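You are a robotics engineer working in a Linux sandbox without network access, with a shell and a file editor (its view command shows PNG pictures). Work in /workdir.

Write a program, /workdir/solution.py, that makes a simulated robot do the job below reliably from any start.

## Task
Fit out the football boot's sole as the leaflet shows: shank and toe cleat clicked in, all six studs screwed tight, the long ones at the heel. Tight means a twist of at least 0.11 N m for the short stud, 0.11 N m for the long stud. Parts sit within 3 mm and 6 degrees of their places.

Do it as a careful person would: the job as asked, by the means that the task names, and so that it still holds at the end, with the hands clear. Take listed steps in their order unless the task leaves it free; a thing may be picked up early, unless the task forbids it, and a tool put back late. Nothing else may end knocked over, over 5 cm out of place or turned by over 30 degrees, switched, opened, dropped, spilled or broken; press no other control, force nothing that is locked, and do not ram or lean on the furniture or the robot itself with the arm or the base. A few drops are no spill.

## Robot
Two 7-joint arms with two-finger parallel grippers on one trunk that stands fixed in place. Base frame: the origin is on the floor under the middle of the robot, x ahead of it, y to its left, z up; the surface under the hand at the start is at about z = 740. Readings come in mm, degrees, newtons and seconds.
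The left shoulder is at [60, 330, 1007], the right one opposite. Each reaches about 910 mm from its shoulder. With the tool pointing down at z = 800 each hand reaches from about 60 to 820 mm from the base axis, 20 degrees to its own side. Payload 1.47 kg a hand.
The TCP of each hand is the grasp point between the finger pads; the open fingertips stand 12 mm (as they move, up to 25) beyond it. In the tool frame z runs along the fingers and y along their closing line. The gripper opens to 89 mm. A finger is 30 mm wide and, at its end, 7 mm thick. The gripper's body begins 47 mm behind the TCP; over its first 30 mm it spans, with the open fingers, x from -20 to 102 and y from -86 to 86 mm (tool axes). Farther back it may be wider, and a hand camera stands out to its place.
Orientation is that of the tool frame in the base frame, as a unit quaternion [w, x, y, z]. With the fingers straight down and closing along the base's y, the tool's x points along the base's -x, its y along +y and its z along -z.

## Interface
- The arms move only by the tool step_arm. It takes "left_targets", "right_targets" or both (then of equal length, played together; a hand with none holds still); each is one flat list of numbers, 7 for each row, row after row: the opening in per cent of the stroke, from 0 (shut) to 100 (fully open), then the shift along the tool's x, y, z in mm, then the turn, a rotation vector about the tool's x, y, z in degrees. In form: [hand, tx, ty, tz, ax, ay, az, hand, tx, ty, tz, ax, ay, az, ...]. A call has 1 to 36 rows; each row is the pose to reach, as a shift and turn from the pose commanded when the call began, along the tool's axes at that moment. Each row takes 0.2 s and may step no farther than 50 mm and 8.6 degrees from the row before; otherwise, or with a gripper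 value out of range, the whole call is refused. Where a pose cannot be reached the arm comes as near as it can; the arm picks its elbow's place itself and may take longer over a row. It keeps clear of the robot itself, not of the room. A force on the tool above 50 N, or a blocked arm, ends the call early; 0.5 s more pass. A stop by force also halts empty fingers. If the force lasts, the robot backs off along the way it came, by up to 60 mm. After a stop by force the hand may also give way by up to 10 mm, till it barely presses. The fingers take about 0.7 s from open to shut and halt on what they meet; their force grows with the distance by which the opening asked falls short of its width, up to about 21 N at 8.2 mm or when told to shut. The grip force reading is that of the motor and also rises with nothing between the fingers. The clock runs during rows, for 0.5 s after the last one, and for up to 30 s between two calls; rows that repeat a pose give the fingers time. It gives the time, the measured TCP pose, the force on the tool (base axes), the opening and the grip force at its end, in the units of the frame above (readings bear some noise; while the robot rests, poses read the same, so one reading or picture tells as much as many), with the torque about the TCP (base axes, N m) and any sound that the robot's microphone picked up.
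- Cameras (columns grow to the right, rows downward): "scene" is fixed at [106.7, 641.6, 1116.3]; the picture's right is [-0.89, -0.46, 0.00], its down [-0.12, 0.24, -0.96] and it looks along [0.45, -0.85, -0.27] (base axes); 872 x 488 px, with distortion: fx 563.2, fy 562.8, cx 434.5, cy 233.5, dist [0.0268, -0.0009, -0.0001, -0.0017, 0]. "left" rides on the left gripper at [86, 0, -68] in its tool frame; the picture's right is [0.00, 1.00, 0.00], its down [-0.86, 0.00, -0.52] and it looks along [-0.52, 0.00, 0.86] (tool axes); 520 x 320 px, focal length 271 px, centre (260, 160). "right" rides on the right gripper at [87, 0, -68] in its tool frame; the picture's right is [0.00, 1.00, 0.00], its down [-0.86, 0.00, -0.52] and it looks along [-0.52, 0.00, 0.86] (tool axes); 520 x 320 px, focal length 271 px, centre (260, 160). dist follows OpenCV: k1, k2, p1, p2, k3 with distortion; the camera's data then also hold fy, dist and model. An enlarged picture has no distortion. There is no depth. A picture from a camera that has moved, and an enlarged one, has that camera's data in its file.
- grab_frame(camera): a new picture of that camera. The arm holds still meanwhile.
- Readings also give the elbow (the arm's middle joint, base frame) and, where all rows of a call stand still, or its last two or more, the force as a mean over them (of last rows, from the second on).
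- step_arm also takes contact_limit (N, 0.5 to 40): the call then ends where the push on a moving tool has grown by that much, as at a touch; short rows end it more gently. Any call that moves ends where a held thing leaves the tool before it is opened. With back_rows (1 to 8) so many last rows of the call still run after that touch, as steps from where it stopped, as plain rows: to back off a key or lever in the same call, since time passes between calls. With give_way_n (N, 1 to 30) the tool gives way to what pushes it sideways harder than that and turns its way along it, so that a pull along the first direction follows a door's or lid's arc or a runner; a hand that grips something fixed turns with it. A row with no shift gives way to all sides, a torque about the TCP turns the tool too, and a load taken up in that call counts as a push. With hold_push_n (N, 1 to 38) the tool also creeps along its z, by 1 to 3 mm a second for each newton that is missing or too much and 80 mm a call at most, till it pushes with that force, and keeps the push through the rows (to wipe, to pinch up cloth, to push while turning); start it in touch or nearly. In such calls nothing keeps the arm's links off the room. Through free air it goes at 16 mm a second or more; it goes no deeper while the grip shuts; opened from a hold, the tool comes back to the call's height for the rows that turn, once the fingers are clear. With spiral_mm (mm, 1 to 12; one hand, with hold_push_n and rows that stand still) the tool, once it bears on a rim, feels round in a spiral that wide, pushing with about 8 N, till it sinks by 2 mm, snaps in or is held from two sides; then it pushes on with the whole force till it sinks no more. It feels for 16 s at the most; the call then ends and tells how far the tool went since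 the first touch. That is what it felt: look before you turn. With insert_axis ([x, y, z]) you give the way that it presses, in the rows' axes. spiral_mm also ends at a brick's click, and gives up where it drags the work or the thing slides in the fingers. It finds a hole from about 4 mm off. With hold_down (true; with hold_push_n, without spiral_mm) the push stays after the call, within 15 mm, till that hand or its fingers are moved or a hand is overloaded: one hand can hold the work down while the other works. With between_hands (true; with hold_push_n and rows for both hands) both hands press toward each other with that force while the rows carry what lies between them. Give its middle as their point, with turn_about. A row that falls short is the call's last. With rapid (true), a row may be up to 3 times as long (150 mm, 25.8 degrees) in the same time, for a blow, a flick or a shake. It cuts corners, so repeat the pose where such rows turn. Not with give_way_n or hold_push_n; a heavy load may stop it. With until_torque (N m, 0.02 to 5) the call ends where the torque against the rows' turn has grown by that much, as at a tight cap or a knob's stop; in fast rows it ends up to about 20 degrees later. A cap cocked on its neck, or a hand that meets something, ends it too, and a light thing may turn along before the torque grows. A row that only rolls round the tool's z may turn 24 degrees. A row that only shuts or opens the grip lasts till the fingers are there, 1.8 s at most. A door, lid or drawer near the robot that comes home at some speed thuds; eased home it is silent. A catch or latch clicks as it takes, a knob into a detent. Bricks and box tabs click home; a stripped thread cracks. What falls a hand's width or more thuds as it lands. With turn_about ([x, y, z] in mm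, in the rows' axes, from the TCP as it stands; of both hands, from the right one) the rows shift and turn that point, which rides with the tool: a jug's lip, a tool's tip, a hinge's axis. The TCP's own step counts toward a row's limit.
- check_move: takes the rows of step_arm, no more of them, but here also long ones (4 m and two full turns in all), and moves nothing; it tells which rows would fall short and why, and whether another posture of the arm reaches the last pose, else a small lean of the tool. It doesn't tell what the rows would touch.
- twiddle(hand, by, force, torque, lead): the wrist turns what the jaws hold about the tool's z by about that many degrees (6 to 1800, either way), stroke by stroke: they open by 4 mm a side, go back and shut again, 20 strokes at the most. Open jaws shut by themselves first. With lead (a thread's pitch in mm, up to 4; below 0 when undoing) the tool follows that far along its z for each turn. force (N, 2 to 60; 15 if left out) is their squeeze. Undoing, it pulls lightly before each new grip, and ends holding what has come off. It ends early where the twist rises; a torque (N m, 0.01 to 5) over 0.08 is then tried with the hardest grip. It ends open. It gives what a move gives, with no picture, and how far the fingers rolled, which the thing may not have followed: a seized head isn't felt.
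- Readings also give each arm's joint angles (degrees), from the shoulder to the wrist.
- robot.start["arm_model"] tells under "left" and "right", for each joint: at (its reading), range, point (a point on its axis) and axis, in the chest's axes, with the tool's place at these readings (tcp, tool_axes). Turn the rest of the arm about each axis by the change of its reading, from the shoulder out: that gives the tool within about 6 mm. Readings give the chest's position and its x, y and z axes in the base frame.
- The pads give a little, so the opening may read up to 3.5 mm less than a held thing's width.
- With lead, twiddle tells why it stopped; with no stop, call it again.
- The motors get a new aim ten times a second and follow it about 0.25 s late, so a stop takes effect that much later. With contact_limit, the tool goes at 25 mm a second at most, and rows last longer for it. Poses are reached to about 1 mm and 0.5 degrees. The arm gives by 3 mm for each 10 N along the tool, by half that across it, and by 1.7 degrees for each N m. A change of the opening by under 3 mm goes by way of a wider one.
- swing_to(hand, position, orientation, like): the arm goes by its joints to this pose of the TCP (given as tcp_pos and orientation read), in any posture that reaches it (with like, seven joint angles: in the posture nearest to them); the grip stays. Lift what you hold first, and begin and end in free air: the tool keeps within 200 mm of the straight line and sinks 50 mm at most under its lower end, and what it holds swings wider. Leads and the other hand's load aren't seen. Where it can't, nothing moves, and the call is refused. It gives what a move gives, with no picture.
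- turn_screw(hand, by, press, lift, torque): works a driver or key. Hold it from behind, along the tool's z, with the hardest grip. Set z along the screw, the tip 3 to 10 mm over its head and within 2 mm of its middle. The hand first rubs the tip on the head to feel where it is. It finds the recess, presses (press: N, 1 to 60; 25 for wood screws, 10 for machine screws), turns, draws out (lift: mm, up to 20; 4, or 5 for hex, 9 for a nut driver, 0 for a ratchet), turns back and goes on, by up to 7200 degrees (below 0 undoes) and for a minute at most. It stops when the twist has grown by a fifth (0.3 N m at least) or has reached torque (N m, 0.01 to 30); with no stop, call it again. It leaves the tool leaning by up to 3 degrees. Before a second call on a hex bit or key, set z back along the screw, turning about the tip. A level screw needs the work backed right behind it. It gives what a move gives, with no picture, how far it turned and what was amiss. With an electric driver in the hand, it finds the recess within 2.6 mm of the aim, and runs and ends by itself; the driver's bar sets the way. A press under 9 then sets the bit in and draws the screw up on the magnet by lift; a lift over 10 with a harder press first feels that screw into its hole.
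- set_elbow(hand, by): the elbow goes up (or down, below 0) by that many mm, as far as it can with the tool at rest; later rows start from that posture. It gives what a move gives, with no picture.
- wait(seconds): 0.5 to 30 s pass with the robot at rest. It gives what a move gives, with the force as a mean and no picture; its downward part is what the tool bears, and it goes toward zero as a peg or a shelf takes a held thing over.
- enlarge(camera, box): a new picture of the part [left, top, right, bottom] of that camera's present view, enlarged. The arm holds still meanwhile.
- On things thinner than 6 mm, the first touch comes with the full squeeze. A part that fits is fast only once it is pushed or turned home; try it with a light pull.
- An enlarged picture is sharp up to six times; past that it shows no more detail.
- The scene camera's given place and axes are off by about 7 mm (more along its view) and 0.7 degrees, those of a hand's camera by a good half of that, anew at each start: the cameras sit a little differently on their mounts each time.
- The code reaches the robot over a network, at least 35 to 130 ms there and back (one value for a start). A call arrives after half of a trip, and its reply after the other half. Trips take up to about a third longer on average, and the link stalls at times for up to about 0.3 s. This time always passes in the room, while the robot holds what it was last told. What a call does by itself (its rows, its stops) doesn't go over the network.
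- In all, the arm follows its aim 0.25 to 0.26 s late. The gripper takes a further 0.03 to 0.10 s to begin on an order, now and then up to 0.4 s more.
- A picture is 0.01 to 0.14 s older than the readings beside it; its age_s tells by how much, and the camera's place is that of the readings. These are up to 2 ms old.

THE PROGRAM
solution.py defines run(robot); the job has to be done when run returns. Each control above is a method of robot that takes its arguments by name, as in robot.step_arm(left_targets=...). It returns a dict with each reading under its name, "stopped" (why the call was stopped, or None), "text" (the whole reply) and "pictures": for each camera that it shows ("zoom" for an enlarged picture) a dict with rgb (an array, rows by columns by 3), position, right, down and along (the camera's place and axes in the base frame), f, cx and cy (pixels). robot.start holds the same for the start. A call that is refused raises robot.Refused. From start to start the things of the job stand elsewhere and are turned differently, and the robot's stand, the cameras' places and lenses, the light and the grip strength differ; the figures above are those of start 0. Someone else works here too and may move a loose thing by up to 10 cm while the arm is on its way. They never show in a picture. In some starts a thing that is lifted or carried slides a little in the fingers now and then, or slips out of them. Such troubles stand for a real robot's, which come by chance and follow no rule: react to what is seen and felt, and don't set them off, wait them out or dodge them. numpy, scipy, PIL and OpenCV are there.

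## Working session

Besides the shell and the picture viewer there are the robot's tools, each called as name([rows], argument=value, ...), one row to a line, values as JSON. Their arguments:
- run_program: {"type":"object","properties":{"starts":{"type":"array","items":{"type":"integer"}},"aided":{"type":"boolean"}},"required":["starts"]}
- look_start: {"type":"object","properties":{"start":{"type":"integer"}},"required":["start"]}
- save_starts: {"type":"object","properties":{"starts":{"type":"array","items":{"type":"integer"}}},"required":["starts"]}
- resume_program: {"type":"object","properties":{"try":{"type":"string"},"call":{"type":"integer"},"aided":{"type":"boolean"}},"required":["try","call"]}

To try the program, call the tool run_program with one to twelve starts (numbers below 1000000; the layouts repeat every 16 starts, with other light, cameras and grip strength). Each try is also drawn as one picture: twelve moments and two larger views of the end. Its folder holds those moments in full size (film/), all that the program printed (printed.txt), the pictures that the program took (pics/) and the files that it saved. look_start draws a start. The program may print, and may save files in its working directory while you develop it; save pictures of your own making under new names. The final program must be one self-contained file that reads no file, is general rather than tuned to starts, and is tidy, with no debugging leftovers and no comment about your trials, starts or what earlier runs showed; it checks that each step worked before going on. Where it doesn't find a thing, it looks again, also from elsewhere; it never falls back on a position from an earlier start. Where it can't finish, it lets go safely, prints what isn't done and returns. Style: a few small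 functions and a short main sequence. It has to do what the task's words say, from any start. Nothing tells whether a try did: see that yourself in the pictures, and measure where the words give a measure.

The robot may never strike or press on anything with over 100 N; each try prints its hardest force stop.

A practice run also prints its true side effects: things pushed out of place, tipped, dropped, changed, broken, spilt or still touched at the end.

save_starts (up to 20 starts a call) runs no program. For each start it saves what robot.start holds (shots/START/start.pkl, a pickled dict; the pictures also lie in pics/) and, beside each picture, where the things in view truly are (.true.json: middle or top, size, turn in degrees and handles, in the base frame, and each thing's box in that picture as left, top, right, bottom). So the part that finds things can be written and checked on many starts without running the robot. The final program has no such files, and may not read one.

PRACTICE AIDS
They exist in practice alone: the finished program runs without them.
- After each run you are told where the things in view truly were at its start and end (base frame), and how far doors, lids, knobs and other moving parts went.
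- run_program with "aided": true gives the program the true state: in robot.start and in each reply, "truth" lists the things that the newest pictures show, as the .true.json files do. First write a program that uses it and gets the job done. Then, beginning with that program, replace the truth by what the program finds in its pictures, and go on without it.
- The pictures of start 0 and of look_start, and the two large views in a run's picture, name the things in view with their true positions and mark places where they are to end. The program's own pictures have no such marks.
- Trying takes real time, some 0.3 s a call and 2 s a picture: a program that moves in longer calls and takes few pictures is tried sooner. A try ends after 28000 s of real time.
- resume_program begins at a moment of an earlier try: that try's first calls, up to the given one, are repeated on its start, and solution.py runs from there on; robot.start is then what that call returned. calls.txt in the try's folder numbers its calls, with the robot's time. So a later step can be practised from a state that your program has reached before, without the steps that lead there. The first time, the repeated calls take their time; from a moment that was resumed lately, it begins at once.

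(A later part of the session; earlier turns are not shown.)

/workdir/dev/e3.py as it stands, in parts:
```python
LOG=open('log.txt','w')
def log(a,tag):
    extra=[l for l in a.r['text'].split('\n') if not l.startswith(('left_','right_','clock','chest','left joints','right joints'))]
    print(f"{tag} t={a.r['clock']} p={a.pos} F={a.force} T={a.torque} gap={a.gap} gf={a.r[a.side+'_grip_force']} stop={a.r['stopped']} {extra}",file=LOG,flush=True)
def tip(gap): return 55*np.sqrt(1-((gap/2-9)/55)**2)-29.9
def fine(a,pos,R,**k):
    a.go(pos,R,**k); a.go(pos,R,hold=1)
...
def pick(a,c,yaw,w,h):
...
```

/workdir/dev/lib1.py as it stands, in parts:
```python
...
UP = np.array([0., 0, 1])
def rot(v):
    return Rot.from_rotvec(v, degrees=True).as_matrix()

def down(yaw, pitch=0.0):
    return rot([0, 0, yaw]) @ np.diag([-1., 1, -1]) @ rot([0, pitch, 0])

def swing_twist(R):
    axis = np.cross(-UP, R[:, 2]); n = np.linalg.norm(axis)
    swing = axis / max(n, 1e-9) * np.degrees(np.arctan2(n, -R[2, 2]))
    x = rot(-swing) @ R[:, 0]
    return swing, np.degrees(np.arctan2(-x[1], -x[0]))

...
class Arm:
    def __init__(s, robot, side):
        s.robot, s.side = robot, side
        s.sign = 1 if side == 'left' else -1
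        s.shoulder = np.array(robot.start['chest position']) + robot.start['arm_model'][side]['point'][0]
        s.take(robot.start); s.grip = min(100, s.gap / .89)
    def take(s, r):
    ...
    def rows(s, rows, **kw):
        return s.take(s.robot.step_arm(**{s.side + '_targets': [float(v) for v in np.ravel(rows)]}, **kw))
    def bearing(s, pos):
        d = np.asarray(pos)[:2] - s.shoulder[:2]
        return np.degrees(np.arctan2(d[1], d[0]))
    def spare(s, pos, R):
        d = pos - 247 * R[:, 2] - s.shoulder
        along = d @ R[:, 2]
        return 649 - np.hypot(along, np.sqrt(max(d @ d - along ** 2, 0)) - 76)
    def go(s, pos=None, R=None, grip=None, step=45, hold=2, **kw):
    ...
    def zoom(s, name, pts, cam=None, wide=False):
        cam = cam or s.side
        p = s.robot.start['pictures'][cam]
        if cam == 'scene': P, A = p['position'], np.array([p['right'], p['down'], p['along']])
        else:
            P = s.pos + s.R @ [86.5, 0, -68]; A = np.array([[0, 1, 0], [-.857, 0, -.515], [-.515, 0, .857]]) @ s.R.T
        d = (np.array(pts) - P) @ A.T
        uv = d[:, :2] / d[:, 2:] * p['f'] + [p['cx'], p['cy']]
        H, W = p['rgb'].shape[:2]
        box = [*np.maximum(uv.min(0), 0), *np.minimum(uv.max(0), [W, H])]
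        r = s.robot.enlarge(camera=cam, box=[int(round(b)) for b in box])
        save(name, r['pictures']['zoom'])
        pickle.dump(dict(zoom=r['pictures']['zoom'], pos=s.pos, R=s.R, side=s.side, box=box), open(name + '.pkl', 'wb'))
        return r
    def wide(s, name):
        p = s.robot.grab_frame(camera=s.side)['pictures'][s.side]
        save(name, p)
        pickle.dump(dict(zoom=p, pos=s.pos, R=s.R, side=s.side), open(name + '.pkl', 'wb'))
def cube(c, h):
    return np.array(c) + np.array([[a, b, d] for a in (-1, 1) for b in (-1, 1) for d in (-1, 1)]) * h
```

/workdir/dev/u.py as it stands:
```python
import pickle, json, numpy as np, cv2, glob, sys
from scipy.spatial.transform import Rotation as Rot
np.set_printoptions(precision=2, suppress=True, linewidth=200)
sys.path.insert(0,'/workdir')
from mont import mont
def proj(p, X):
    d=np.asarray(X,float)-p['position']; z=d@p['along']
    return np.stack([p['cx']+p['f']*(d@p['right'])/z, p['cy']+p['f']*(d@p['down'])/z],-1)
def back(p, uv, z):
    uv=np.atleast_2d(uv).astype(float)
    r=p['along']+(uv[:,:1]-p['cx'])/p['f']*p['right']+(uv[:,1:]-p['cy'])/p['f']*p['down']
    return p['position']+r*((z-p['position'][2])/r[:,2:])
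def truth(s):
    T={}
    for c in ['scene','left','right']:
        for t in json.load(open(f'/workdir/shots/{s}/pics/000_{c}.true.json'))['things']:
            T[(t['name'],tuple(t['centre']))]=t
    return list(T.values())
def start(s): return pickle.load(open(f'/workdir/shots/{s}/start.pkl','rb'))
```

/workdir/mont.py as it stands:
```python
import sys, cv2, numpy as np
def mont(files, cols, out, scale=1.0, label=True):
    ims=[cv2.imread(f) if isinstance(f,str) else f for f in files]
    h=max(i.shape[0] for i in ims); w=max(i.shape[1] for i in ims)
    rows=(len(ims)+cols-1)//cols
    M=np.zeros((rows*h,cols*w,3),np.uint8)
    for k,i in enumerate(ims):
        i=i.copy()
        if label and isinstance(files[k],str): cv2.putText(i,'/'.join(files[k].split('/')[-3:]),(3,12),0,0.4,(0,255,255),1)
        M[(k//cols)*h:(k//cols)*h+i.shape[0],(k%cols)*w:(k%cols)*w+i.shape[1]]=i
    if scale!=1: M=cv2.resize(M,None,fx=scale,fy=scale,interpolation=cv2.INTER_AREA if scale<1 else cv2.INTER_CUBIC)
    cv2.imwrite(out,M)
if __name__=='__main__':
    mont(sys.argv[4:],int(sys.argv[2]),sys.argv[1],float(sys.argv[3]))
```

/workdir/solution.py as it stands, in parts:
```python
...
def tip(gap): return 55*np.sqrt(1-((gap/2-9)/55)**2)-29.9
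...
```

View /workdir/m1.png

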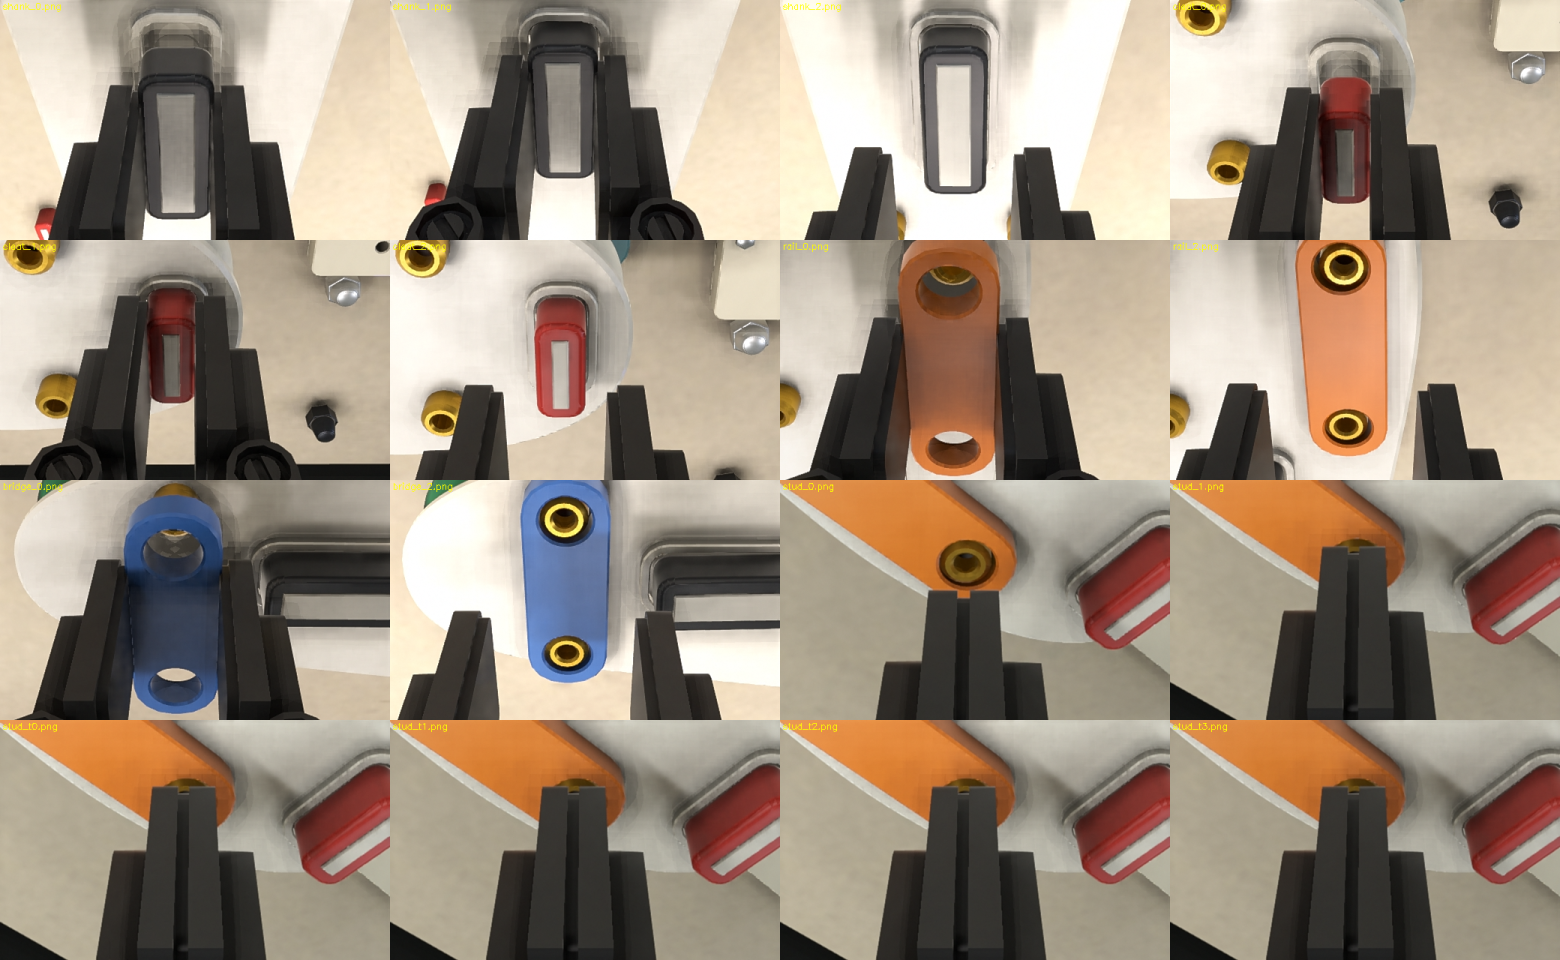

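```bash
cd /workdir/runs/006_start8; ls film; sed -n '92,104p' calls.txt; python3 ../../mont.py ../../m2.png 2 0.8 film/0[89]* film/10*
```

```text
00_0s.png
01_11s.png
02_28s.png
03_39s.png
04_52s.png
05_63s.png
06_83s.png
07_93s.png
08_105s.png
09_118s.png
10_141s.png
11_155s.png
92 120.3 s enlarge
93 121.6 s step_arm
94 125.6 s step_arm
95 127.1 s step_arm
96 130.3 s step_arm
97 131.9 s step_arm
98 132.8 s step_arm
99 134.1 s step_arm
100 135.2 s step_arm
101 136.4 s step_arm
102 138.1 s step_arm
103 139.7 s step_arm
104 140.8 s step_arm
```

View /workdir/m2.png

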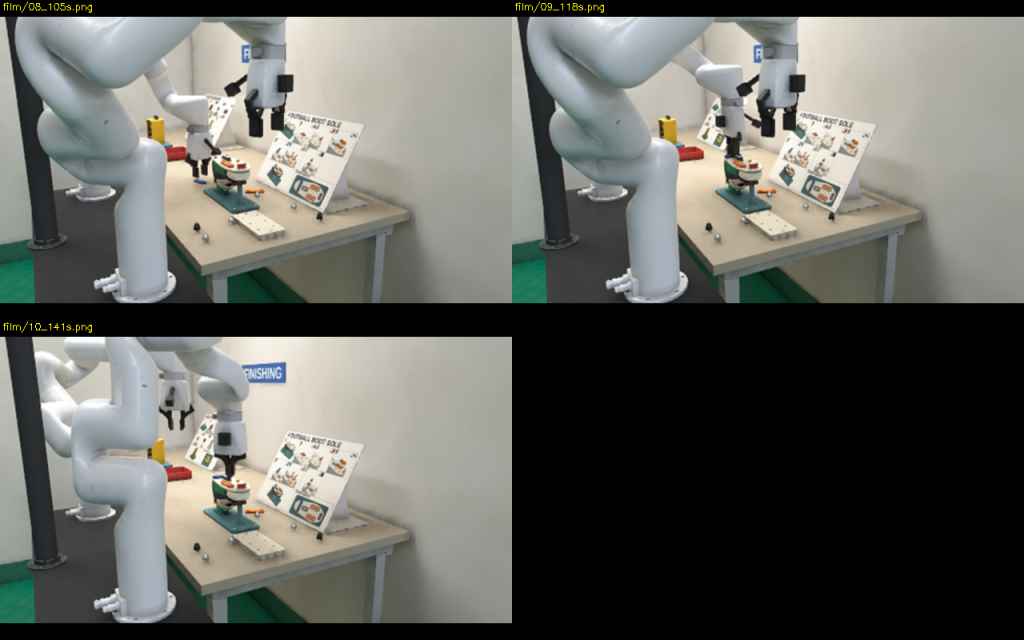

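```bash
cd /workdir; python3 - <<'EOF'
s=open('dev/lib1.py').read()
s=s.replace("s.shoulder = np.array(robot.start['chest position']) + robot.start['arm_model'][side]['point'][0]","s.shoulder = np.array([60, 330. * s.sign, 1007])")
s=s.replace("        p = s.robot.start['pictures'][cam]\n","        p = s.robot.grab_frame(camera=cam)['pictures'][cam] if cam == 'scene' else dict(f=271, cx=260, cy=160, rgb=np.zeros((320, 520)))\n")
open('dev/lib1.py','w').write(s)
e=open('dev/e3.py').read().split('def run')[0]
e=e.replace("'left joints','right joints'))]","'left joints','right joints','stopped','stops so'))]").replace("stop={a.r['stopped']}","stop={str(a.r['stopped'])[:150]}")
open('dev/h.py','w').write(e)
EOF
cat > dev/e4.py <<'EOF'
def run(robot):
    a = Arm(robot, 'right')
    B=np.array([443.,29.1,872])
    a.go([420,0,1000],down(-137),grip=35)
    for k in range(3): a.take(robot.wait(seconds=.5)); print('wait',a.pos,file=LOG)
    p0=a.pos.copy(); cum=np.zeros(3)
    for d in ([0,0,0],[0,0,0],[.3,0,0],[.3,0,0],[.3,0,0],[-.3,0,0],[-.3,0,0],[-.3,0,0],[0,.5,0],[0,-.5,0],[0,0,5],[0,0,5],[0,0,-10],[0,0,20],[0,0,-20],[20,0,0],[-20,0,0]):
        a.rows([[a.grip,*d,0,0,0]]*2); cum+=a.R@d; print(d,a.pos-p0-cum,np.array(swing_twist(a.R)[0]),round(swing_twist(a.R)[1],2),a.q[:3],file=LOG)
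    H=pick(a,np.array([253,-187]),50,17,6.5)
    P=B+[-24.5,-24,8]; R=down(a.bearing(P)+180)
    a.go([*P[:2],960],R); fine(a,P+UP*(H+3),R); log(a,'stud above'); a.zoom('stud_0',cube(P+UP*10,[15,15,12]))
    a.go(P+UP*(H-8),R,step=2,contact_limit=2,hold=0); log(a,'touch H=%.1f'%(a.pos[2]-H)); a.zoom('stud_1',cube(P+UP*10,[15,15,12])); a.zoom('stud_1s',cube(P+UP*10,[30,30,20]),'scene')
    for k in range(6):
        r=a.take(robot.twiddle(hand='right',by=240,lead=1.0,torque=0.15)); log(a,'twiddle H=%.1f j7=%.0f'%(a.pos[2]-H,a.q[6]))
        print([ (t['centre'],t['yaw'],t['tilt']) for t in a.zoom(f'stud_t{k}',cube(P+UP*10,[15,15,12]))['truth'] if 'stud' in t['name'] and t['centre'][2]>800],file=LOG)
    a.go(a.pos+UP*80)
EOF
cat dev/lib1.py dev/h.py dev/e4.py > solution.py
```

```text
(no output)
```

resume_program(try="006_start8", call=94, aided=true)

```text
start 8: the program ran to its end; ended at 283 s after 50 calls; force stops 0; side effects: none; picture: runs/007_start8/film.png
truly, at the start (base frame, mm): forefoot rail middle [557.0, 97.0, 744.0], turned 155.0 degrees; forefoot rail middle [343.0, 40.0, 744.0], turned -129.0 degrees; heel bridge middle [431.0, 303.0, 744.0], turned -70.0 degrees; arch shank middle [552.0, 396.0, 746.0], turned 6.0 degrees; toe cleat middle [536.0, 308.0, 747.0], turned 7.0 degrees; short stud middle [361.0, -115.0, 750.0], turned -141.0 degrees; short stud middle [253.0, -187.0, 750.0], turned 50.0 degrees; short stud middle [537.0, 43.0, 750.0], turned -12.0 degrees; short stud middle [582.0, -111.0, 750.0], turned -74.0 degrees; long stud middle [255.0, -118.0, 752.0], turned -48.0 degrees; long stud middle [597.0, -221.0, 752.0], turned -162.0 degrees; leaflet middle [730.0, 21.0, 873.0], turned -90.0 degrees
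truly, at the end (base frame, mm): forefoot rail middle [557.0, 97.0, 744.0], turned 155.0 degrees; forefoot rail middle [418.0, 29.0, 877.0], turned -92.0 degrees; heel bridge middle [444.0, 136.0, 877.0], turned 0.0 degrees; arch shank middle [445.0, 92.0, 879.0], turned -90.0 degrees; toe cleat middle [441.0, -27.0, 881.0], turned 90.0 degrees; short stud middle [361.0, -115.0, 750.0], turned -141.0 degrees; short stud middle [418.0, 5.0, 886.0], turned 42.0 degrees; short stud middle [537.0, 43.0, 750.0], turned -12.0 degrees; short stud middle [582.0, -111.0, 750.0], turned -74.0 degrees; long stud middle [255.0, -118.0, 752.0], turned -48.0 degrees; long stud middle [597.0, -221.0, 752.0], turned -162.0 degrees; leaflet middle [730.0, 21.0, 873.0], turned -90.0 degrees
```

```bash
cd /workdir; cd $(ls -d runs/* | tail -1); cut -c1-480 log.txt;  python3 ../../mont.py ../../m1.png 4 0.7 stud_[01].png stud_t[0-5].png 2>&1 | tail -1
```

```text
wait [419.4  -0.2 999.6]
wait [419.4  -0.2 999.6]
wait [419.4  -0.2 999.6]
[0, 0, 0] [0. 0. 0.] [-0.13  0.32  0.  ] -136.93 [52.3, 2.6, -10.0]
[0, 0, 0] [0. 0. 0.] [-0.13  0.32  0.  ] -136.93 [52.3, 2.6, -10.0]
[0.3, 0, 0] [-0.22 -0.2   0.  ] [-0.13  0.32  0.  ] -136.93 [52.3, 2.6, -10.0]
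[0.3, 0, 0] [ 0.36 -0.01  0.2 ] [-0.13  0.32  0.  ] -136.93 [52.2, 2.7, -10.0]
[0.3, 0, 0] [0.34 0.59 0.11] [-0.13  0.32  0.  ] -136.93 [52.2, 2.9, -10.0]
[-0.3, 0, 0] [0.56 0.69 0.1 ] [-0.13  0.32  0.  ] -136.93 [52.2, 2.9, -10.0]
[-0.3, 0, 0] [ 0.48 -0.    0.1 ] [-0.13  0.32  0.  ] -136.93 [52.2, 2.7, -10.0]
[-0.3, 0, 0] [0.8 0.3 0. ] [-0.13  0.32  0.  ] -136.93 [52.2, 2.7, -10.0]
[0, 0.5, 0] [0.46 0.67 0.  ] [-0.13  0.32  0.  ] -136.93 [52.2, 2.7, -10.0]
[0, -0.5, 0] [0.8 0.3 0. ] [-0.13  0.32  0.  ] -136.93 [52.2, 2.7, -10.0]
[0, 0, 5] [ 0.73  0.41 -0.  ] [-0.13  0.32  0.  ] -136.93 [52.2, 2.9, -9.9]
[0, 0, 5] [ 0.86  0.52 -0.1 ] [-0.13  0.32  0.  ] -136.93 [52.1, 3.1, -9.9]
[0, 0, -10] [ 0.52  0.41 -0.3 ] [-0.08  0.21  0.  ] -136.93 [52.0, 2.7, -9.8]
[0, 0, 20] [ 0.63 -0.15  0.3 ] [-0.13  0.32  0.  ] -136.93 [51.8, 3.3, -9.6]
[0, 0, -20] [0.86 0.02 0.7 ] [-0.08  0.21  0.  ] -136.93 [51.7, 2.6, -9.4]
[20, 0, 0] [ 0.65  0.06 -0.69] [-0.13  0.32  0.  ] -136.93 [51.3, 6.6, -9.4]
[-20, 0, 0] [ 0.66 -0.28  0.04] [-0.08  0.21  0.  ] -136.93 [51.4, 2.6, -9.2]
down t=154.8 p=[ 254.  -186.9  771.8] F=[0.9 0.6 0. ] T=[-0.03 -0.01  0.01] gap=30.9 gf=0.1 stop=None []
shut t=156.8 p=[ 254.  -186.8  771.8] F=[ 0.  -0.6  0.3] T=[-0.01 -0.07  0.  ] gap=16.7 gf=27.9 stop=None []
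lift t=158.8 p=[ 254.7 -187.   959.5] F=[ 0.3  0.3 -0.2] T=[0.   0.02 0.  ] gap=16.7 gf=28.1 stop=None []
stud above t=163.1 p=[418.7   5.8 914.7] F=[ 0.2  0.  -0.4] T=[-0.02  0.01  0.01] gap=16.7 gf=27.9 stop=None []
touch H=879.5 t=164.5 p=[419.3   5.8 911.3] F=[-0.7 -0.6  1. ] T=[ 0.07 -0.01  0.01] gap=16.7 gf=27.8 stop=stopped in row 4 (right hand): the force on the tool changed by as much as was asked; the commanded pose now lies on the row's line, as far along as t []
twiddle H=878.7 j7=60 t=181.4 p=[418.8   5.  910.5] F=[-0.2  0.3 -0.6] T=[ 0.   -0.01  0.02] gap=25.6 gf=0.0 stop=None ['fingers rolled: 240.0', 'strokes: 3']
[([418.0, 5.0, 889.0], 163.0, 0)]
twiddle H=878.3 j7=120 t=198.8 p=[418.6   4.7 910.1] F=[ 0.3 -0.2 -0.1] T=[ 0.02 -0.01  0.  ] gap=25.6 gf=0.0 stop=None ['fingers rolled: 240.0', 'strokes: 3']
[([418.0, 5.0, 888.0], -77.0, 0)]
twiddle H=878.3 j7=1 t=223.1 p=[418.5   4.9 910.1] F=[ 0.4 -0.2 -0.5] T=[0.02 0.01 0.03] gap=25.6 gf=0.1 stop=None ['fingers rolled: 240.0', 'strokes: 3']
[([418.0, 5.0, 888.0], 43.0, 0)]
twiddle H=877.9 j7=61 t=240.9 p=[418.3   5.3 909.7] F=[ 0.8 -1.  -0.2] T=[ 0.01 -0.02 -0.03] gap=25.6 gf=0.0 stop=None ['fingers rolled: 240.0', 'strokes: 3']
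[([418.0, 5.0, 887.0], 163.0, 0)]
twiddle H=877.6 j7=121 t=258.0 p=[418.6   4.9 909.4] F=[-0.3 -0.8  0. ] T=[ 0.   -0.01  0.01] gap=25.6 gf=0.1 stop=None ['fingers rolled: 240.0', 'strokes: 3']
[([418.0, 5.0, 887.0], -77.0, 0)]
twiddle H=877.3 j7=2 t=282.0 p=[417.9   4.3 909.1] F=[-0.1 -0.2  0.2] T=[0.04 0.01 0.03] gap=25.6 gf=0.1 stop=None ['fingers rolled: 240.0', 'strokes: 3']
[([418.0, 5.0, 886.0], 43.0, 0)]
```

```bash
cd /workdir; tail -3 runs/007_start8/calls.txt; cat > dev/e5.py <<'EOF'
def studs(r): return [(t['centre'],t['yaw'],t['tilt']) for t in r['truth'] if 'stud' in t['name'] and t['centre'][2]>800]
def run(robot):
    a = Arm(robot, 'right')
    B=np.array([443.,29.1,872]); P=B+[-24.5,-24,8]
    for k in range(2):
        r=a.take(robot.twiddle(hand='right',by=900,lead=.8,torque=0.15)); log(a,'twiddle j7=%.0f'%(a.q[6])); print(r['stopped'],file=LOG)
        print(studs(a.zoom(f'stud_t{k}',cube(P+UP*10,[15,15,12]))),file=LOG)
    a.go(a.pos+UP*80)
    H=pick(a,np.array([582,-111]),-74,17,6.5)
    P=B+[24.5,-24,8]; R=down(a.bearing(P)+180)
    a.go([*P[:2],960],R)
    for off in (4,3,2,1,-3,-2,0):
        Q=P+R[:,1]*off
        fine(a,Q+UP*(H+4),R); p0=a.pos
        a.go(Q+UP*(H-8),R,step=1.5,contact_limit=3,hold=0); print(off,R.T@(p0-P)*[1,1,0],R.T@(a.pos-P)*[1,1,0],'foot %.1f'%(a.pos[2]-H),a.force,a.r['text'].count('heard'),file=LOG)
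        if off: a.go(a.pos+UP*5)
    for k in range(3):
        a.rows([[0,0,0,1,0,0,0]]*3); log(a,'push %.1f'%(a.pos[2]-H))
    a.rows([[0,0,0,-3,0,0,0]]*3); a.zoom('stud_1',cube(P+UP*10,[15,15,12]))
    a.grip=35; a.rows([[35,0,0,0,0,0,0]]*3); p=a.pos; a.go(a.pos+UP*30); a.take(robot.wait(seconds=2))
    print(studs(a.zoom('stud_2',cube(P+UP*10,[15,15,12]))),file=LOG)
    a.go(p+UP*30,R@rot([0,0,25])); a.go(p)
    r=a.take(robot.twiddle(hand='right',by=720,lead=.8,torque=0.15)); log(a,'twiddle j7=%.0f'%(a.q[6]))
    print(studs(a.zoom('stud_3',cube(P+UP*10,[15,15,12]))),file=LOG)
    a.go(a.pos+UP*80)
EOF
cat dev/lib1.py dev/h.py dev/e5.py > solution.py
```

```text
142 282.0 s twiddle
143 282.0 s enlarge
144 283.4 s step_arm
```

resume_program(try="007_start8", call=143, aided=true)

```text
start 8: the program ran to its end; ended at 439 s after 55 calls; force stops 0; side effects: none; picture: runs/008_start8/film.png
truly, at the start (base frame, mm): forefoot rail middle [557.0, 97.0, 744.0], turned 155.0 degrees; forefoot rail middle [343.0, 40.0, 744.0], turned -129.0 degrees; heel bridge middle [431.0, 303.0, 744.0], turned -70.0 degrees; arch shank middle [552.0, 396.0, 746.0], turned 6.0 degrees; toe cleat middle [536.0, 308.0, 747.0], turned 7.0 degrees; short stud middle [361.0, -115.0, 750.0], turned -141.0 degrees; short stud middle [253.0, -187.0, 750.0], turned 50.0 degrees; short stud middle [537.0, 43.0, 750.0], turned -12.0 degrees; short stud middle [582.0, -111.0, 750.0], turned -74.0 degrees; long stud middle [255.0, -118.0, 752.0], turned -48.0 degrees; long stud middle [597.0, -221.0, 752.0], turned -162.0 degrees; leaflet middle [730.0, 21.0, 873.0], turned -90.0 degrees
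truly, at the end (base frame, mm): forefoot rail middle [557.0, 97.0, 744.0], turned 155.0 degrees; forefoot rail middle [418.0, 29.0, 877.0], turned -92.0 degrees; heel bridge middle [444.0, 136.0, 877.0], turned 0.0 degrees; arch shank middle [445.0, 92.0, 879.0], turned -90.0 degrees; toe cleat middle [441.0, -27.0, 881.0], turned 90.0 degrees; short stud middle [361.0, -115.0, 750.0], turned -141.0 degrees; short stud middle [418.0, 5.0, 885.0], turned -65.0 degrees; short stud middle [537.0, 43.0, 750.0], turned -12.0 degrees; short stud middle [467.0, 5.0, 888.0], turned -141.0 degrees; long stud middle [255.0, -118.0, 752.0], turned -48.0 degrees; long stud middle [597.0, -221.0, 752.0], turned -162.0 degrees; leaflet middle [730.0, 21.0, 873.0], turned -90.0 degrees
```

```bash
cd /workdir; cd $(ls -d runs/* | tail -1); cut -c1-480 log.txt;  python3 ../../mont.py ../../m1.png 3 0.8 stud_*.png 2>&1 | tail -1
```

```text
twiddle j7=45 t=317.9 p=[417.8   4.8 907.6] F=[-0.3 -0.5  0.5] T=[ 0.02 -0.02  0.01] gap=25.8 gf=0.1 stop=the twist at the wrist rose to the torque asked for ['fingers rolled: 461.0', 'strokes: 5']
the twist at the wrist rose to the torque asked for
[([418.0, 5.0, 885.0], -61.0, 0)]
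twiddle j7=49 t=329.2 p=[417.8   4.9 907.6] F=[-0.4 -0.7 -0.4] T=[-0.02  0.   -0.01] gap=25.8 gf=0.1 stop=the twist at the wrist rose to the torque asked for ['fingers rolled: 2.0', 'strokes: 2']
the twist at the wrist rose to the torque asked for
[([418.0, 5.0, 885.0], -65.0, 0)]
down t=339.7 p=[ 581.8 -111.5  771.7] F=[-0.4  0.7  0. ] T=[ 0.01 -0.02 -0.01] gap=30.5 gf=0.0 stop=None []
shut t=341.8 p=[ 581.8 -111.5  771.7] F=[ 0.5  0.2 -0.5] T=[-0.02  0.02  0.02] gap=17.1 gf=28.5 stop=None []
lift t=343.8 p=[ 581.5 -110.2  959.4] F=[0.  1.1 1.4] T=[ 0.01  0.01 -0.01] gap=17.1 gf=27.6 stop=None []
4 [-0.71  3.69 -0.  ] [-0.16  3.5  -0.  ] foot 880.0 [-0.7 -0.4  0.9] 0
3 [ 0.25  3.31 -0.  ] [-0.18  3.21 -0.  ] foot 880.1 [0.  1.5 0.5] 0
2 [-0.05  1.64 -0.  ] [-0.55  0.2  -0.  ] foot 881.1 [-2.7  1.4 -0.6] 0
1 [-0.57  1.48 -0.  ] [-0.66  0.49 -0.  ] foot 881.3 [ 0.  -0.3  0.5] 0
-3 [ 0.42 -3.02 -0.  ] [ 0.01 -2.84 -0.  ] foot 879.9 [0.2 0.8 0.3] 0
-2 [-0.05 -1.98 -0.  ] [ 0.32 -0.39 -0.  ] foot 881.6 [-0.4 -2.2 -1.1] 0
0 [-0.1  -0.35 -0.  ] [ 0.28 -0.03 -0.  ] foot 881.8 [ 1.1  0.2 -0.3] 0
push 881.8 t=379.1 p=[467.7   5.4 913.5] F=[-0.4 -0.2  2.2] T=[-0.06 -0.05 -0.02] gap=17.1 gf=27.8 stop=None []
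push 881.8 t=380.2 p=[467.6   5.3 913.5] F=[0.1 1.4 2.7] T=[-0.1  -0.01  0.  ] gap=17.1 gf=28.0 stop=None []
push 881.7 t=381.4 p=[467.7   5.3 913.4] F=[-1.9 -0.9  6.1] T=[-0.04  0.02 -0.01] gap=17.1 gf=28.2 stop=None []
[([418.0, 5.0, 885.0], -65.0, 0), ([467.0, 5.0, 889.0], -140.0, 0)]
twiddle j7=29 t=438.0 p=[468.    5.5 912.7] F=[-1.  -0.2 -0.1] T=[0.04 0.02 0.01] gap=29.2 gf=0.0 stop=None ['fingers rolled: 720.0', 'strokes: 6']
[([418.0, 5.0, 885.0], -65.0, 0), ([467.0, 5.0, 888.0], -141.0, 0)]
```

```bash
cd /workdir
cat > dev/e6.py <<'EOF'
BOOTS={0:(593,-121),1:(443,29),2:(593,-71),3:(493,-21),4:(493,-121),5:(543,29),6:(443,29),7:(643,-21),8:(443,29),9:(543,-71),10:(443,29),11:(593,-21),12:(493,29),13:(493,-71),14:(543,-121),15:(443,-71)}
import json
def posts(p):
    im=cv2.GaussianBlur(p['rgb'].astype(np.float32)+4,(0,0),0.7)
    y=np.log(im[...,1]/im[...,2]); g=im.mean(2); br=g>np.percentile(g,85)
    rg=np.log(im[...,0]/im[...,1])
    return y-np.median(y[br]), rg-np.median(rg[br])
def see(a,target,psi,dist,lean=0,off=22):
    out = rot([0, 0, a.bearing(target) + 90])[:, 0]
    for extra in range(0, 50, 5):
        R = rot(-out * (lean + extra)) @ down(a.bearing(target) + psi)
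        pos = target - R @ (np.array([86, 0, -68]) + dist * np.array([-np.sin(np.radians(off)), 0, np.cos(np.radians(off))]))
        if a.spare(pos, R) > 20: break
    a.go(pos,R)
KEY=None
def run(robot):
    L = Arm(robot, 'left'); Rr = Arm(robot, 'right')
    T=robot.start['truth']
    key=[t['centre'] for t in T if t['name']=='heel bridge'][0]
    s=min(KEY,key=lambda k:np.linalg.norm(np.array(KEY[k])-key))
    B=np.array([*BOOTS[s],876.]); things={}
    def note(r):
        for t in r.get('truth',[]): things[(t['name'],*t['centre'])]=t
    note(robot.start)
    park=lambda a:a.go([300,420*a.sign,1050],down(100*a.sign))
    for a in (L,Rr):
        park(a); e=a.r[a.side+'_elbow']; a.take(robot.set_elbow(hand=a.side,by=300)); print(a.side,e,a.r[a.side+'_elbow'],a.q,file=LOG)
    for a in (L,Rr):
        f=lambda psi: psi if a.sign>0 else 360-psi
        see(a,B+[-50,35*a.sign,0],f(50),300,0); a.wide(f'o_{a.side}')
        for k,(psi,dist,lean,off) in enumerate([(50,200,0,31),(110,190,25,28),(180,200,0,28),(230,190,0,28),(290,200,25,31)]):
            see(a,B+[0,40,0],f(psi),dist,lean,off); note(a.zoom(f'c_{a.side}{k}',cube(B+[0,41,0],[45,85,5]))); print(a.side,k,a.q,*a.err,file=LOG)
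        for k,(x,y,psi) in enumerate([(110,0,230),(100,250,180),(-110,250,120),(-120,0,60)]):
            see(a,B+[x,y*a.sign+40,-136],f(psi),330,0,26); a.wide(f's_{a.side}{k}'); print(a.side,'s',k,a.q,*a.err,file=LOG)
        k=0
        for t in list(things.values()):
            if t['name'].split()[-1] not in ('rail','bridge','shank','cleat','stud') or ('stud' in t['name'])!=(a.side=='right'): continue
            c=np.array(t['centre']); k+=1
            for j,psi in enumerate((130,220) if 'stud' in t['name'] else (180,)):
                see(a,c,psi,280,0,20); h=max(t['size'])/2+12
                note(a.zoom(f"p_{a.side}{k}_{j}",cube(c,[h,h,10])))
                json.dump(t,open(f"p_{a.side}{k}_{j}.json",'w'))
        a.go([*a.pos[:2],max(a.pos[2],960)]); park(a)
    pickle.dump(dict(B=B,things=list(things.values()),layout=s),open('truth.pkl','wb'))
EOF
cd dev; python3 - <<'EOF'
from u import *
K={s:[t['centre'] for t in truth(s) if t['name']=='heel bridge'][0] for s in range(16)}
s=open('e6.py').read().replace('KEY=None','KEY=%r'%K)
open('../solution.py','w').write(open('lib1.py').read()+open('h.py').read()+s)
EOF
```

```text
(no output)
```

run_program(starts=[3,4,5,7,12,13,14,15], aided=true)

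```text
start 3: the program ran to its end; ended at 133 s after 83 calls; force stops 0; side effects: none; picture: runs/009_start3/film.png
truly, at the start (base frame, mm): forefoot rail middle [487.0, 172.0, 744.0], turned -175.0 degrees; forefoot rail middle [566.0, 270.0, 744.0], turned 68.0 degrees; heel bridge middle [380.0, 201.0, 744.0], turned -104.0 degrees; arch shank middle [580.0, 179.0, 746.0], turned 77.0 degrees; toe cleat middle [603.0, 69.0, 747.0], turned 180.0 degrees; short stud middle [407.0, -133.0, 748.0], turned -31.0 degrees; short stud middle [410.0, -269.0, 750.0], turned 161.0 degrees; short stud middle [464.0, -130.0, 748.0], turned -2.0 degrees; short stud middle [566.0, -155.0, 750.0], turned 7.0 degrees; long stud middle [441.0, -225.0, 762.0], turned -22.0 degrees; long stud middle [646.0, -206.0, 752.0], turned -135.0 degrees
truly, at the end (base frame, mm): forefoot rail middle [487.0, 172.0, 744.0], turned -175.0 degrees; forefoot rail middle [566.0, 270.0, 744.0], turned 68.0 degrees; heel bridge middle [380.0, 201.0, 744.0], turned -104.0 degrees; arch shank middle [580.0, 179.0, 746.0], turned 77.0 degrees; toe cleat middle [603.0, 69.0, 747.0], turned 180.0 degrees; short stud middle [407.0, -133.0, 748.0], turned -31.0 degrees; short stud middle [410.0, -269.0, 750.0], turned 161.0 degrees; short stud middle [464.0, -130.0, 748.0], turned -2.0 degrees; short stud middle [566.0, -155.0, 750.0], turned 7.0 degrees; long stud middle [441.0, -225.0, 762.0], turned -22.0 degrees; long stud middle [646.0, -206.0, 752.0], turned -135.0 degrees

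start 4: the program ran to its end; ended at 138 s after 83 calls; force stops 0; side effects: none; picture: runs/009_start4/film.png
truly, at the start (base frame, mm): forefoot rail middle [337.0, -49.0, 744.0], turned 136.0 degrees; forefoot rail middle [343.0, 124.0, 744.0], turned 64.0 degrees; heel bridge middle [545.0, 152.0, 744.0], turned -98.0 degrees; arch shank middle [612.0, 301.0, 746.0], turned -162.0 degrees; toe cleat middle [548.0, 90.0, 747.0], turned -124.0 degrees; short stud middle [338.0, -119.0, 750.0], turned 107.0 degrees; short stud middle [392.0, -393.0, 750.0], turned -8.0 degrees; short stud middle [491.0, -216.0, 748.0], turned 102.0 degrees; short stud middle [548.0, -286.0, 750.0], turned -157.0 degrees; long stud middle [402.0, -329.0, 749.0], turned 43.0 degrees; long stud middle [489.0, -371.0, 762.0], turned -5.0 degrees
truly, at the end (base frame, mm): forefoot rail middle [337.0, -49.0, 744.0], turned 136.0 degrees; forefoot rail middle [343.0, 124.0, 744.0], turned 64.0 degrees; heel bridge middle [545.0, 152.0, 744.0], turned -98.0 degrees; arch shank middle [612.0, 301.0, 746.0], turned -162.0 degrees; toe cleat middle [548.0, 90.0, 747.0], turned -124.0 degrees; short stud middle [338.0, -119.0, 750.0], turned 107.0 degrees; short stud middle [392.0, -393.0, 750.0], turned -8.0 degrees; short stud middle [491.0, -216.0, 748.0], turned 102.0 degrees; short stud middle [548.0, -286.0, 750.0], turned -157.0 degrees; long stud middle [402.0, -329.0, 749.0], turned 43.0 degrees; long stud middle [489.0, -371.0, 762.0], turned -5.0 degrees

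start 5: the program ran to its end; ended at 139 s after 84 calls; force stops 0; side effects: none; picture: runs/009_start5/film.png
truly, at the start (base frame, mm): forefoot rail middle [342.0, 10.0, 744.0], turned 76.0 degrees; forefoot rail middle [625.0, 193.0, 744.0], turned 74.0 degrees; heel bridge middle [574.0, 321.0, 744.0], turned -55.0 degrees; arch shank middle [678.0, 301.0, 746.0], turned 118.0 degrees; toe cleat middle [730.0, 255.0, 747.0], turned -141.0 degrees; short stud middle [455.0, 4.0, 750.0], turned 133.0 degrees; short stud middle [415.0, -189.0, 750.0], turned 54.0 degrees; short stud middle [539.0, -129.0, 760.0], turned -56.0 degrees; short stud middle [539.0, -175.0, 760.0], turned -39.0 degrees; long stud middle [377.0, -139.0, 752.0], turned -168.0 degrees; long stud middle [458.0, -250.0, 750.0], turned -81.0 degrees; new roughing drum middle [415.0, 780.0, 758.0], turned -90.0 degrees; red scrap tray middle [575.0, 740.0, 760.0], turned -90.0 degrees
truly, at the end (base frame, mm): forefoot rail middle [342.0, 10.0, 744.0], turned 76.0 degrees; forefoot rail middle [625.0, 193.0, 744.0], turned 74.0 degrees; heel bridge middle [574.0, 321.0, 744.0], turned -55.0 degrees; arch shank middle [678.0, 301.0, 746.0], turned 118.0 degrees; toe cleat middle [730.0, 255.0, 747.0], turned -141.0 degrees; short stud middle [455.0, 4.0, 750.0], turned 133.0 degrees; short stud middle [415.0, -189.0, 750.0], turned 54.0 degrees; short stud middle [539.0, -129.0, 760.0], turned -56.0 degrees; short stud middle [539.0, -175.0, 760.0], turned -39.0 degrees; long stud middle [377.0, -139.0, 752.0], turned -168.0 degrees; long stud middle [458.0, -250.0, 750.0], turned -81.0 degrees

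start 7: the program ran to its end; ended at 135 s after 83 calls; force stops 0; side effects: none; picture: runs/009_start7/film.png
truly, at the start (base frame, mm): forefoot rail middle [535.0, 281.0, 744.0], turned 109.0 degrees; forefoot rail middle [523.0, 134.0, 744.0], turned 133.0 degrees; heel bridge middle [761.0, 231.0, 744.0], turned -64.0 degrees; arch shank middle [686.0, 327.0, 746.0], turned -122.0 degrees; toe cleat middle [786.0, 122.0, 747.0], turned 103.0 degrees; short stud middle [493.0, -59.0, 750.0], turned -178.0 degrees; short stud middle [529.0, -315.0, 750.0], turned 162.0 degrees; short stud middle [639.0, -179.0, 760.0], turned -56.0 degrees; short stud middle [639.0, -225.0, 760.0], turned -39.0 degrees; long stud middle [480.0, -236.0, 752.0], turned -95.0 degrees; long stud middle [639.0, -271.0, 762.0], turned -5.0 degrees
truly, at the end (base frame, mm): forefoot rail middle [535.0, 281.0, 744.0], turned 109.0 degrees; forefoot rail middle [523.0, 134.0, 744.0], turned 133.0 degrees; heel bridge middle [761.0, 231.0, 744.0], turned -64.0 degrees; arch shank middle [686.0, 327.0, 746.0], turned -122.0 degrees; toe cleat middle [786.0, 122.0, 747.0], turned 103.0 degrees; short stud middle [493.0, -59.0, 750.0], turned -178.0 degrees; short stud middle [529.0, -315.0, 750.0], turned 162.0 degrees; short stud middle [639.0, -179.0, 760.0], turned -56.0 degrees; short stud middle [639.0, -225.0, 760.0], turned -39.0 degrees; long stud middle [480.0, -236.0, 752.0], turned -95.0 degrees; long stud middle [639.0, -271.0, 762.0], turned -5.0 degrees

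start 12: the program ran to its end; ended at 132 s after 83 calls; force stops 0; side effects: none; picture: runs/009_start12/film.png
truly, at the start (base frame, mm): forefoot rail middle [347.0, 145.0, 744.0], turned -144.0 degrees; forefoot rail middle [585.0, 212.0, 744.0], turned -150.0 degrees; heel bridge middle [413.0, 229.0, 744.0], turned -113.0 degrees; arch shank middle [610.0, 307.0, 746.0], turned -166.0 degrees; toe cleat middle [666.0, 278.0, 747.0], turned 39.0 degrees; short stud middle [353.0, -10.0, 750.0], turned -120.0 degrees; short stud middle [411.0, -252.0, 750.0], turned -105.0 degrees; short stud middle [415.0, -46.0, 750.0], turned -8.0 degrees; short stud middle [489.0, -175.0, 760.0], turned -39.0 degrees; long stud middle [350.0, -169.0, 752.0], turned 76.0 degrees; long stud middle [529.0, -228.0, 749.0], turned -62.0 degrees
truly, at the end (base frame, mm): forefoot rail middle [347.0, 145.0, 744.0], turned -144.0 degrees; forefoot rail middle [585.0, 212.0, 744.0], turned -150.0 degrees; heel bridge middle [413.0, 229.0, 744.0], turned -113.0 degrees; arch shank middle [610.0, 307.0, 746.0], turned -166.0 degrees; toe cleat middle [666.0, 278.0, 747.0], turned 39.0 degrees; short stud middle [353.0, -10.0, 750.0], turned -120.0 degrees; short stud middle [415.0, -46.0, 750.0], turned -8.0 degrees; short stud middle [489.0, -175.0, 760.0], turned -39.0 degrees; long stud middle [350.0, -169.0, 752.0], turned 76.0 degrees; long stud middle [529.0, -228.0, 749.0], turned -62.0 degrees

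start 13: the program ran to its end; ended at 135 s after 83 calls; force stops 0; side effects: none; picture: runs/009_start13/film.png
truly, at the start (base frame, mm): forefoot rail middle [399.0, -41.0, 744.0], turned -103.0 degrees; forefoot rail middle [333.0, 176.0, 744.0], turned -58.0 degrees; heel bridge middle [419.0, 135.0, 744.0], turned -95.0 degrees; arch shank middle [709.0, 123.0, 746.0], turned 159.0 degrees; toe cleat middle [562.0, 185.0, 747.0], turned -106.0 degrees; short stud middle [354.0, -159.0, 750.0], turned 25.0 degrees; short stud middle [392.0, -286.0, 748.0], turned 175.0 degrees; short stud middle [589.0, -168.0, 750.0], turned 41.0 degrees; short stud middle [547.0, -198.0, 750.0], turned -172.0 degrees; long stud middle [339.0, -306.0, 752.0], turned 101.0 degrees; long stud middle [470.0, -382.0, 749.0], turned -20.0 degrees
truly, at the end (base frame, mm): forefoot rail middle [399.0, -41.0, 744.0], turned -103.0 degrees; forefoot rail middle [333.0, 176.0, 744.0], turned -58.0 degrees; heel bridge middle [419.0, 135.0, 744.0], turned -95.0 degrees; toe cleat middle [562.0, 185.0, 747.0], turned -106.0 degrees; short stud middle [354.0, -159.0, 750.0], turned 25.0 degrees; short stud middle [392.0, -286.0, 748.0], turned 175.0 degrees; long stud middle [339.0, -306.0, 752.0], turned 101.0 degrees; long stud middle [470.0, -382.0, 749.0], turned -20.0 degrees

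start 14: the program ran to its end; ended at 140 s after 84 calls; force stops 0; side effects: none; picture: runs/009_start14/film.png
truly, at the start (base frame, mm): forefoot rail middle [657.0, -140.0, 744.0], turned 97.0 degrees; forefoot rail middle [361.0, 36.0, 744.0], turned 17.0 degrees; heel bridge middle [588.0, 107.0, 744.0], turned -121.0 degrees; arch shank middle [656.0, 45.0, 746.0], turned 75.0 degrees; toe cleat middle [666.0, -18.0, 747.0], turned -111.0 degrees; short stud middle [461.0, -277.0, 750.0], turned -55.0 degrees; short stud middle [512.0, -416.0, 750.0], turned -111.0 degrees; short stud middle [683.0, -219.0, 750.0], turned -96.0 degrees; short stud middle [645.0, -232.0, 750.0], turned -89.0 degrees; long stud middle [344.0, -242.0, 752.0], turned 9.0 degrees; long stud middle [670.0, -399.0, 752.0], turned -40.0 degrees
truly, at the end (base frame, mm): forefoot rail middle [657.0, -140.0, 744.0], turned 97.0 degrees; forefoot rail middle [361.0, 36.0, 744.0], turned 17.0 degrees; heel bridge middle [588.0, 107.0, 744.0], turned -121.0 degrees; arch shank middle [656.0, 45.0, 746.0], turned 75.0 degrees; toe cleat middle [666.0, -18.0, 747.0], turned -111.0 degrees; short stud middle [461.0, -277.0, 750.0], turned -55.0 degrees; short stud middle [512.0, -416.0, 750.0], turned -111.0 degrees; short stud middle [683.0, -219.0, 750.0], turned -96.0 degrees; short stud middle [645.0, -232.0, 750.0], turned -89.0 degrees; long stud middle [344.0, -242.0, 752.0], turned 9.0 degrees; long stud middle [670.0, -399.0, 752.0], turned -40.0 degrees; new roughing drum middle [415.0, 630.0, 758.0], turned -90.0 degrees; red scrap tray middle [575.0, 590.0, 760.0], turned -90.0 degrees

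start 15: the program ran to its end; ended at 137 s after 83 calls; force stops 0; side effects: none; picture: runs/009_start15/film.png
truly, at the start (base frame, mm): forefoot rail middle [364.0, 242.0, 744.0], turned 170.0 degrees; forefoot rail middle [306.0, 41.0, 744.0], turned -25.0 degrees; heel bridge middle [535.0, 178.0, 744.0], turned -62.0 degrees; arch shank middle [581.0, 322.0, 746.0], turned 115.0 degrees; toe cleat middle [600.0, 3.0, 747.0], turned -20.0 degrees; short stud middle [355.0, -238.0, 750.0], turned -149.0 degrees; short stud middle [309.0, -257.0, 750.0], turned -128.0 degrees; short stud middle [440.0, -182.0, 748.0], turned -7.0 degrees; short stud middle [543.0, -138.0, 750.0], turned 109.0 degrees; long stud middle [243.0, -287.0, 752.0], turned -83.0 degrees; long stud middle [439.0, -321.0, 762.0], turned -5.0 degrees; leaflet middle [741.0, -38.0, 873.0], turned -87.0 degrees
truly, at the end (base frame, mm): forefoot rail middle [364.0, 242.0, 744.0], turned 170.0 degrees; forefoot rail middle [306.0, 41.0, 744.0], turned -25.0 degrees; heel bridge middle [535.0, 178.0, 744.0], turned -62.0 degrees; arch shank middle [581.0, 322.0, 746.0], turned 115.0 degrees; toe cleat middle [600.0, 3.0, 747.0], turned -20.0 degrees; short stud middle [355.0, -238.0, 750.0], turned -149.0 degrees; short stud middle [309.0, -257.0, 750.0], turned -128.0 degrees; short stud middle [440.0, -182.0, 748.0], turned -7.0 degrees; short stud middle [543.0, -138.0, 750.0], turned 109.0 degrees; long stud middle [243.0, -287.0, 752.0], turned -83.0 degrees; long stud middle [439.0, -321.0, 762.0], turned -5.0 degrees; red scrap tray middle [475.0, 640.0, 760.0], turned -90.0 degrees
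```

```bash
cd /workdir; head -4 runs/009_start7/log.txt | cut -c1-200; python3 mont.py m1.png 4 0.8 runs/009_start4/s_*.png runs/009_start14/s_*.png
```

```text
left [-116.6, 421.0, 1226.6] [-108.1, 305.9, 1252.4] [-10.4, -44.8, -6.6, 139.8, -4.6, 85.0, -94.8]
right [-114.5, -466.6, 1205.7] [-104.7, -291.6, 1255.5] [-14.3, -44.5, -4.2, 140.2, -2.8, 84.3, -97.0]
left 0 [19.7, 39.3, 16.6, 60.9, -10.3, 81.2, -123.9] [-1.72 -1.95 -1.13] [-0.13  0.09 -0.13]
left 1 [19.5, 13.1, 9.4, 109.8, -3.6, 32.3, -67.0] [-0.16 -0.22  1.72] [-0.21  0.25  0.2 ]
```

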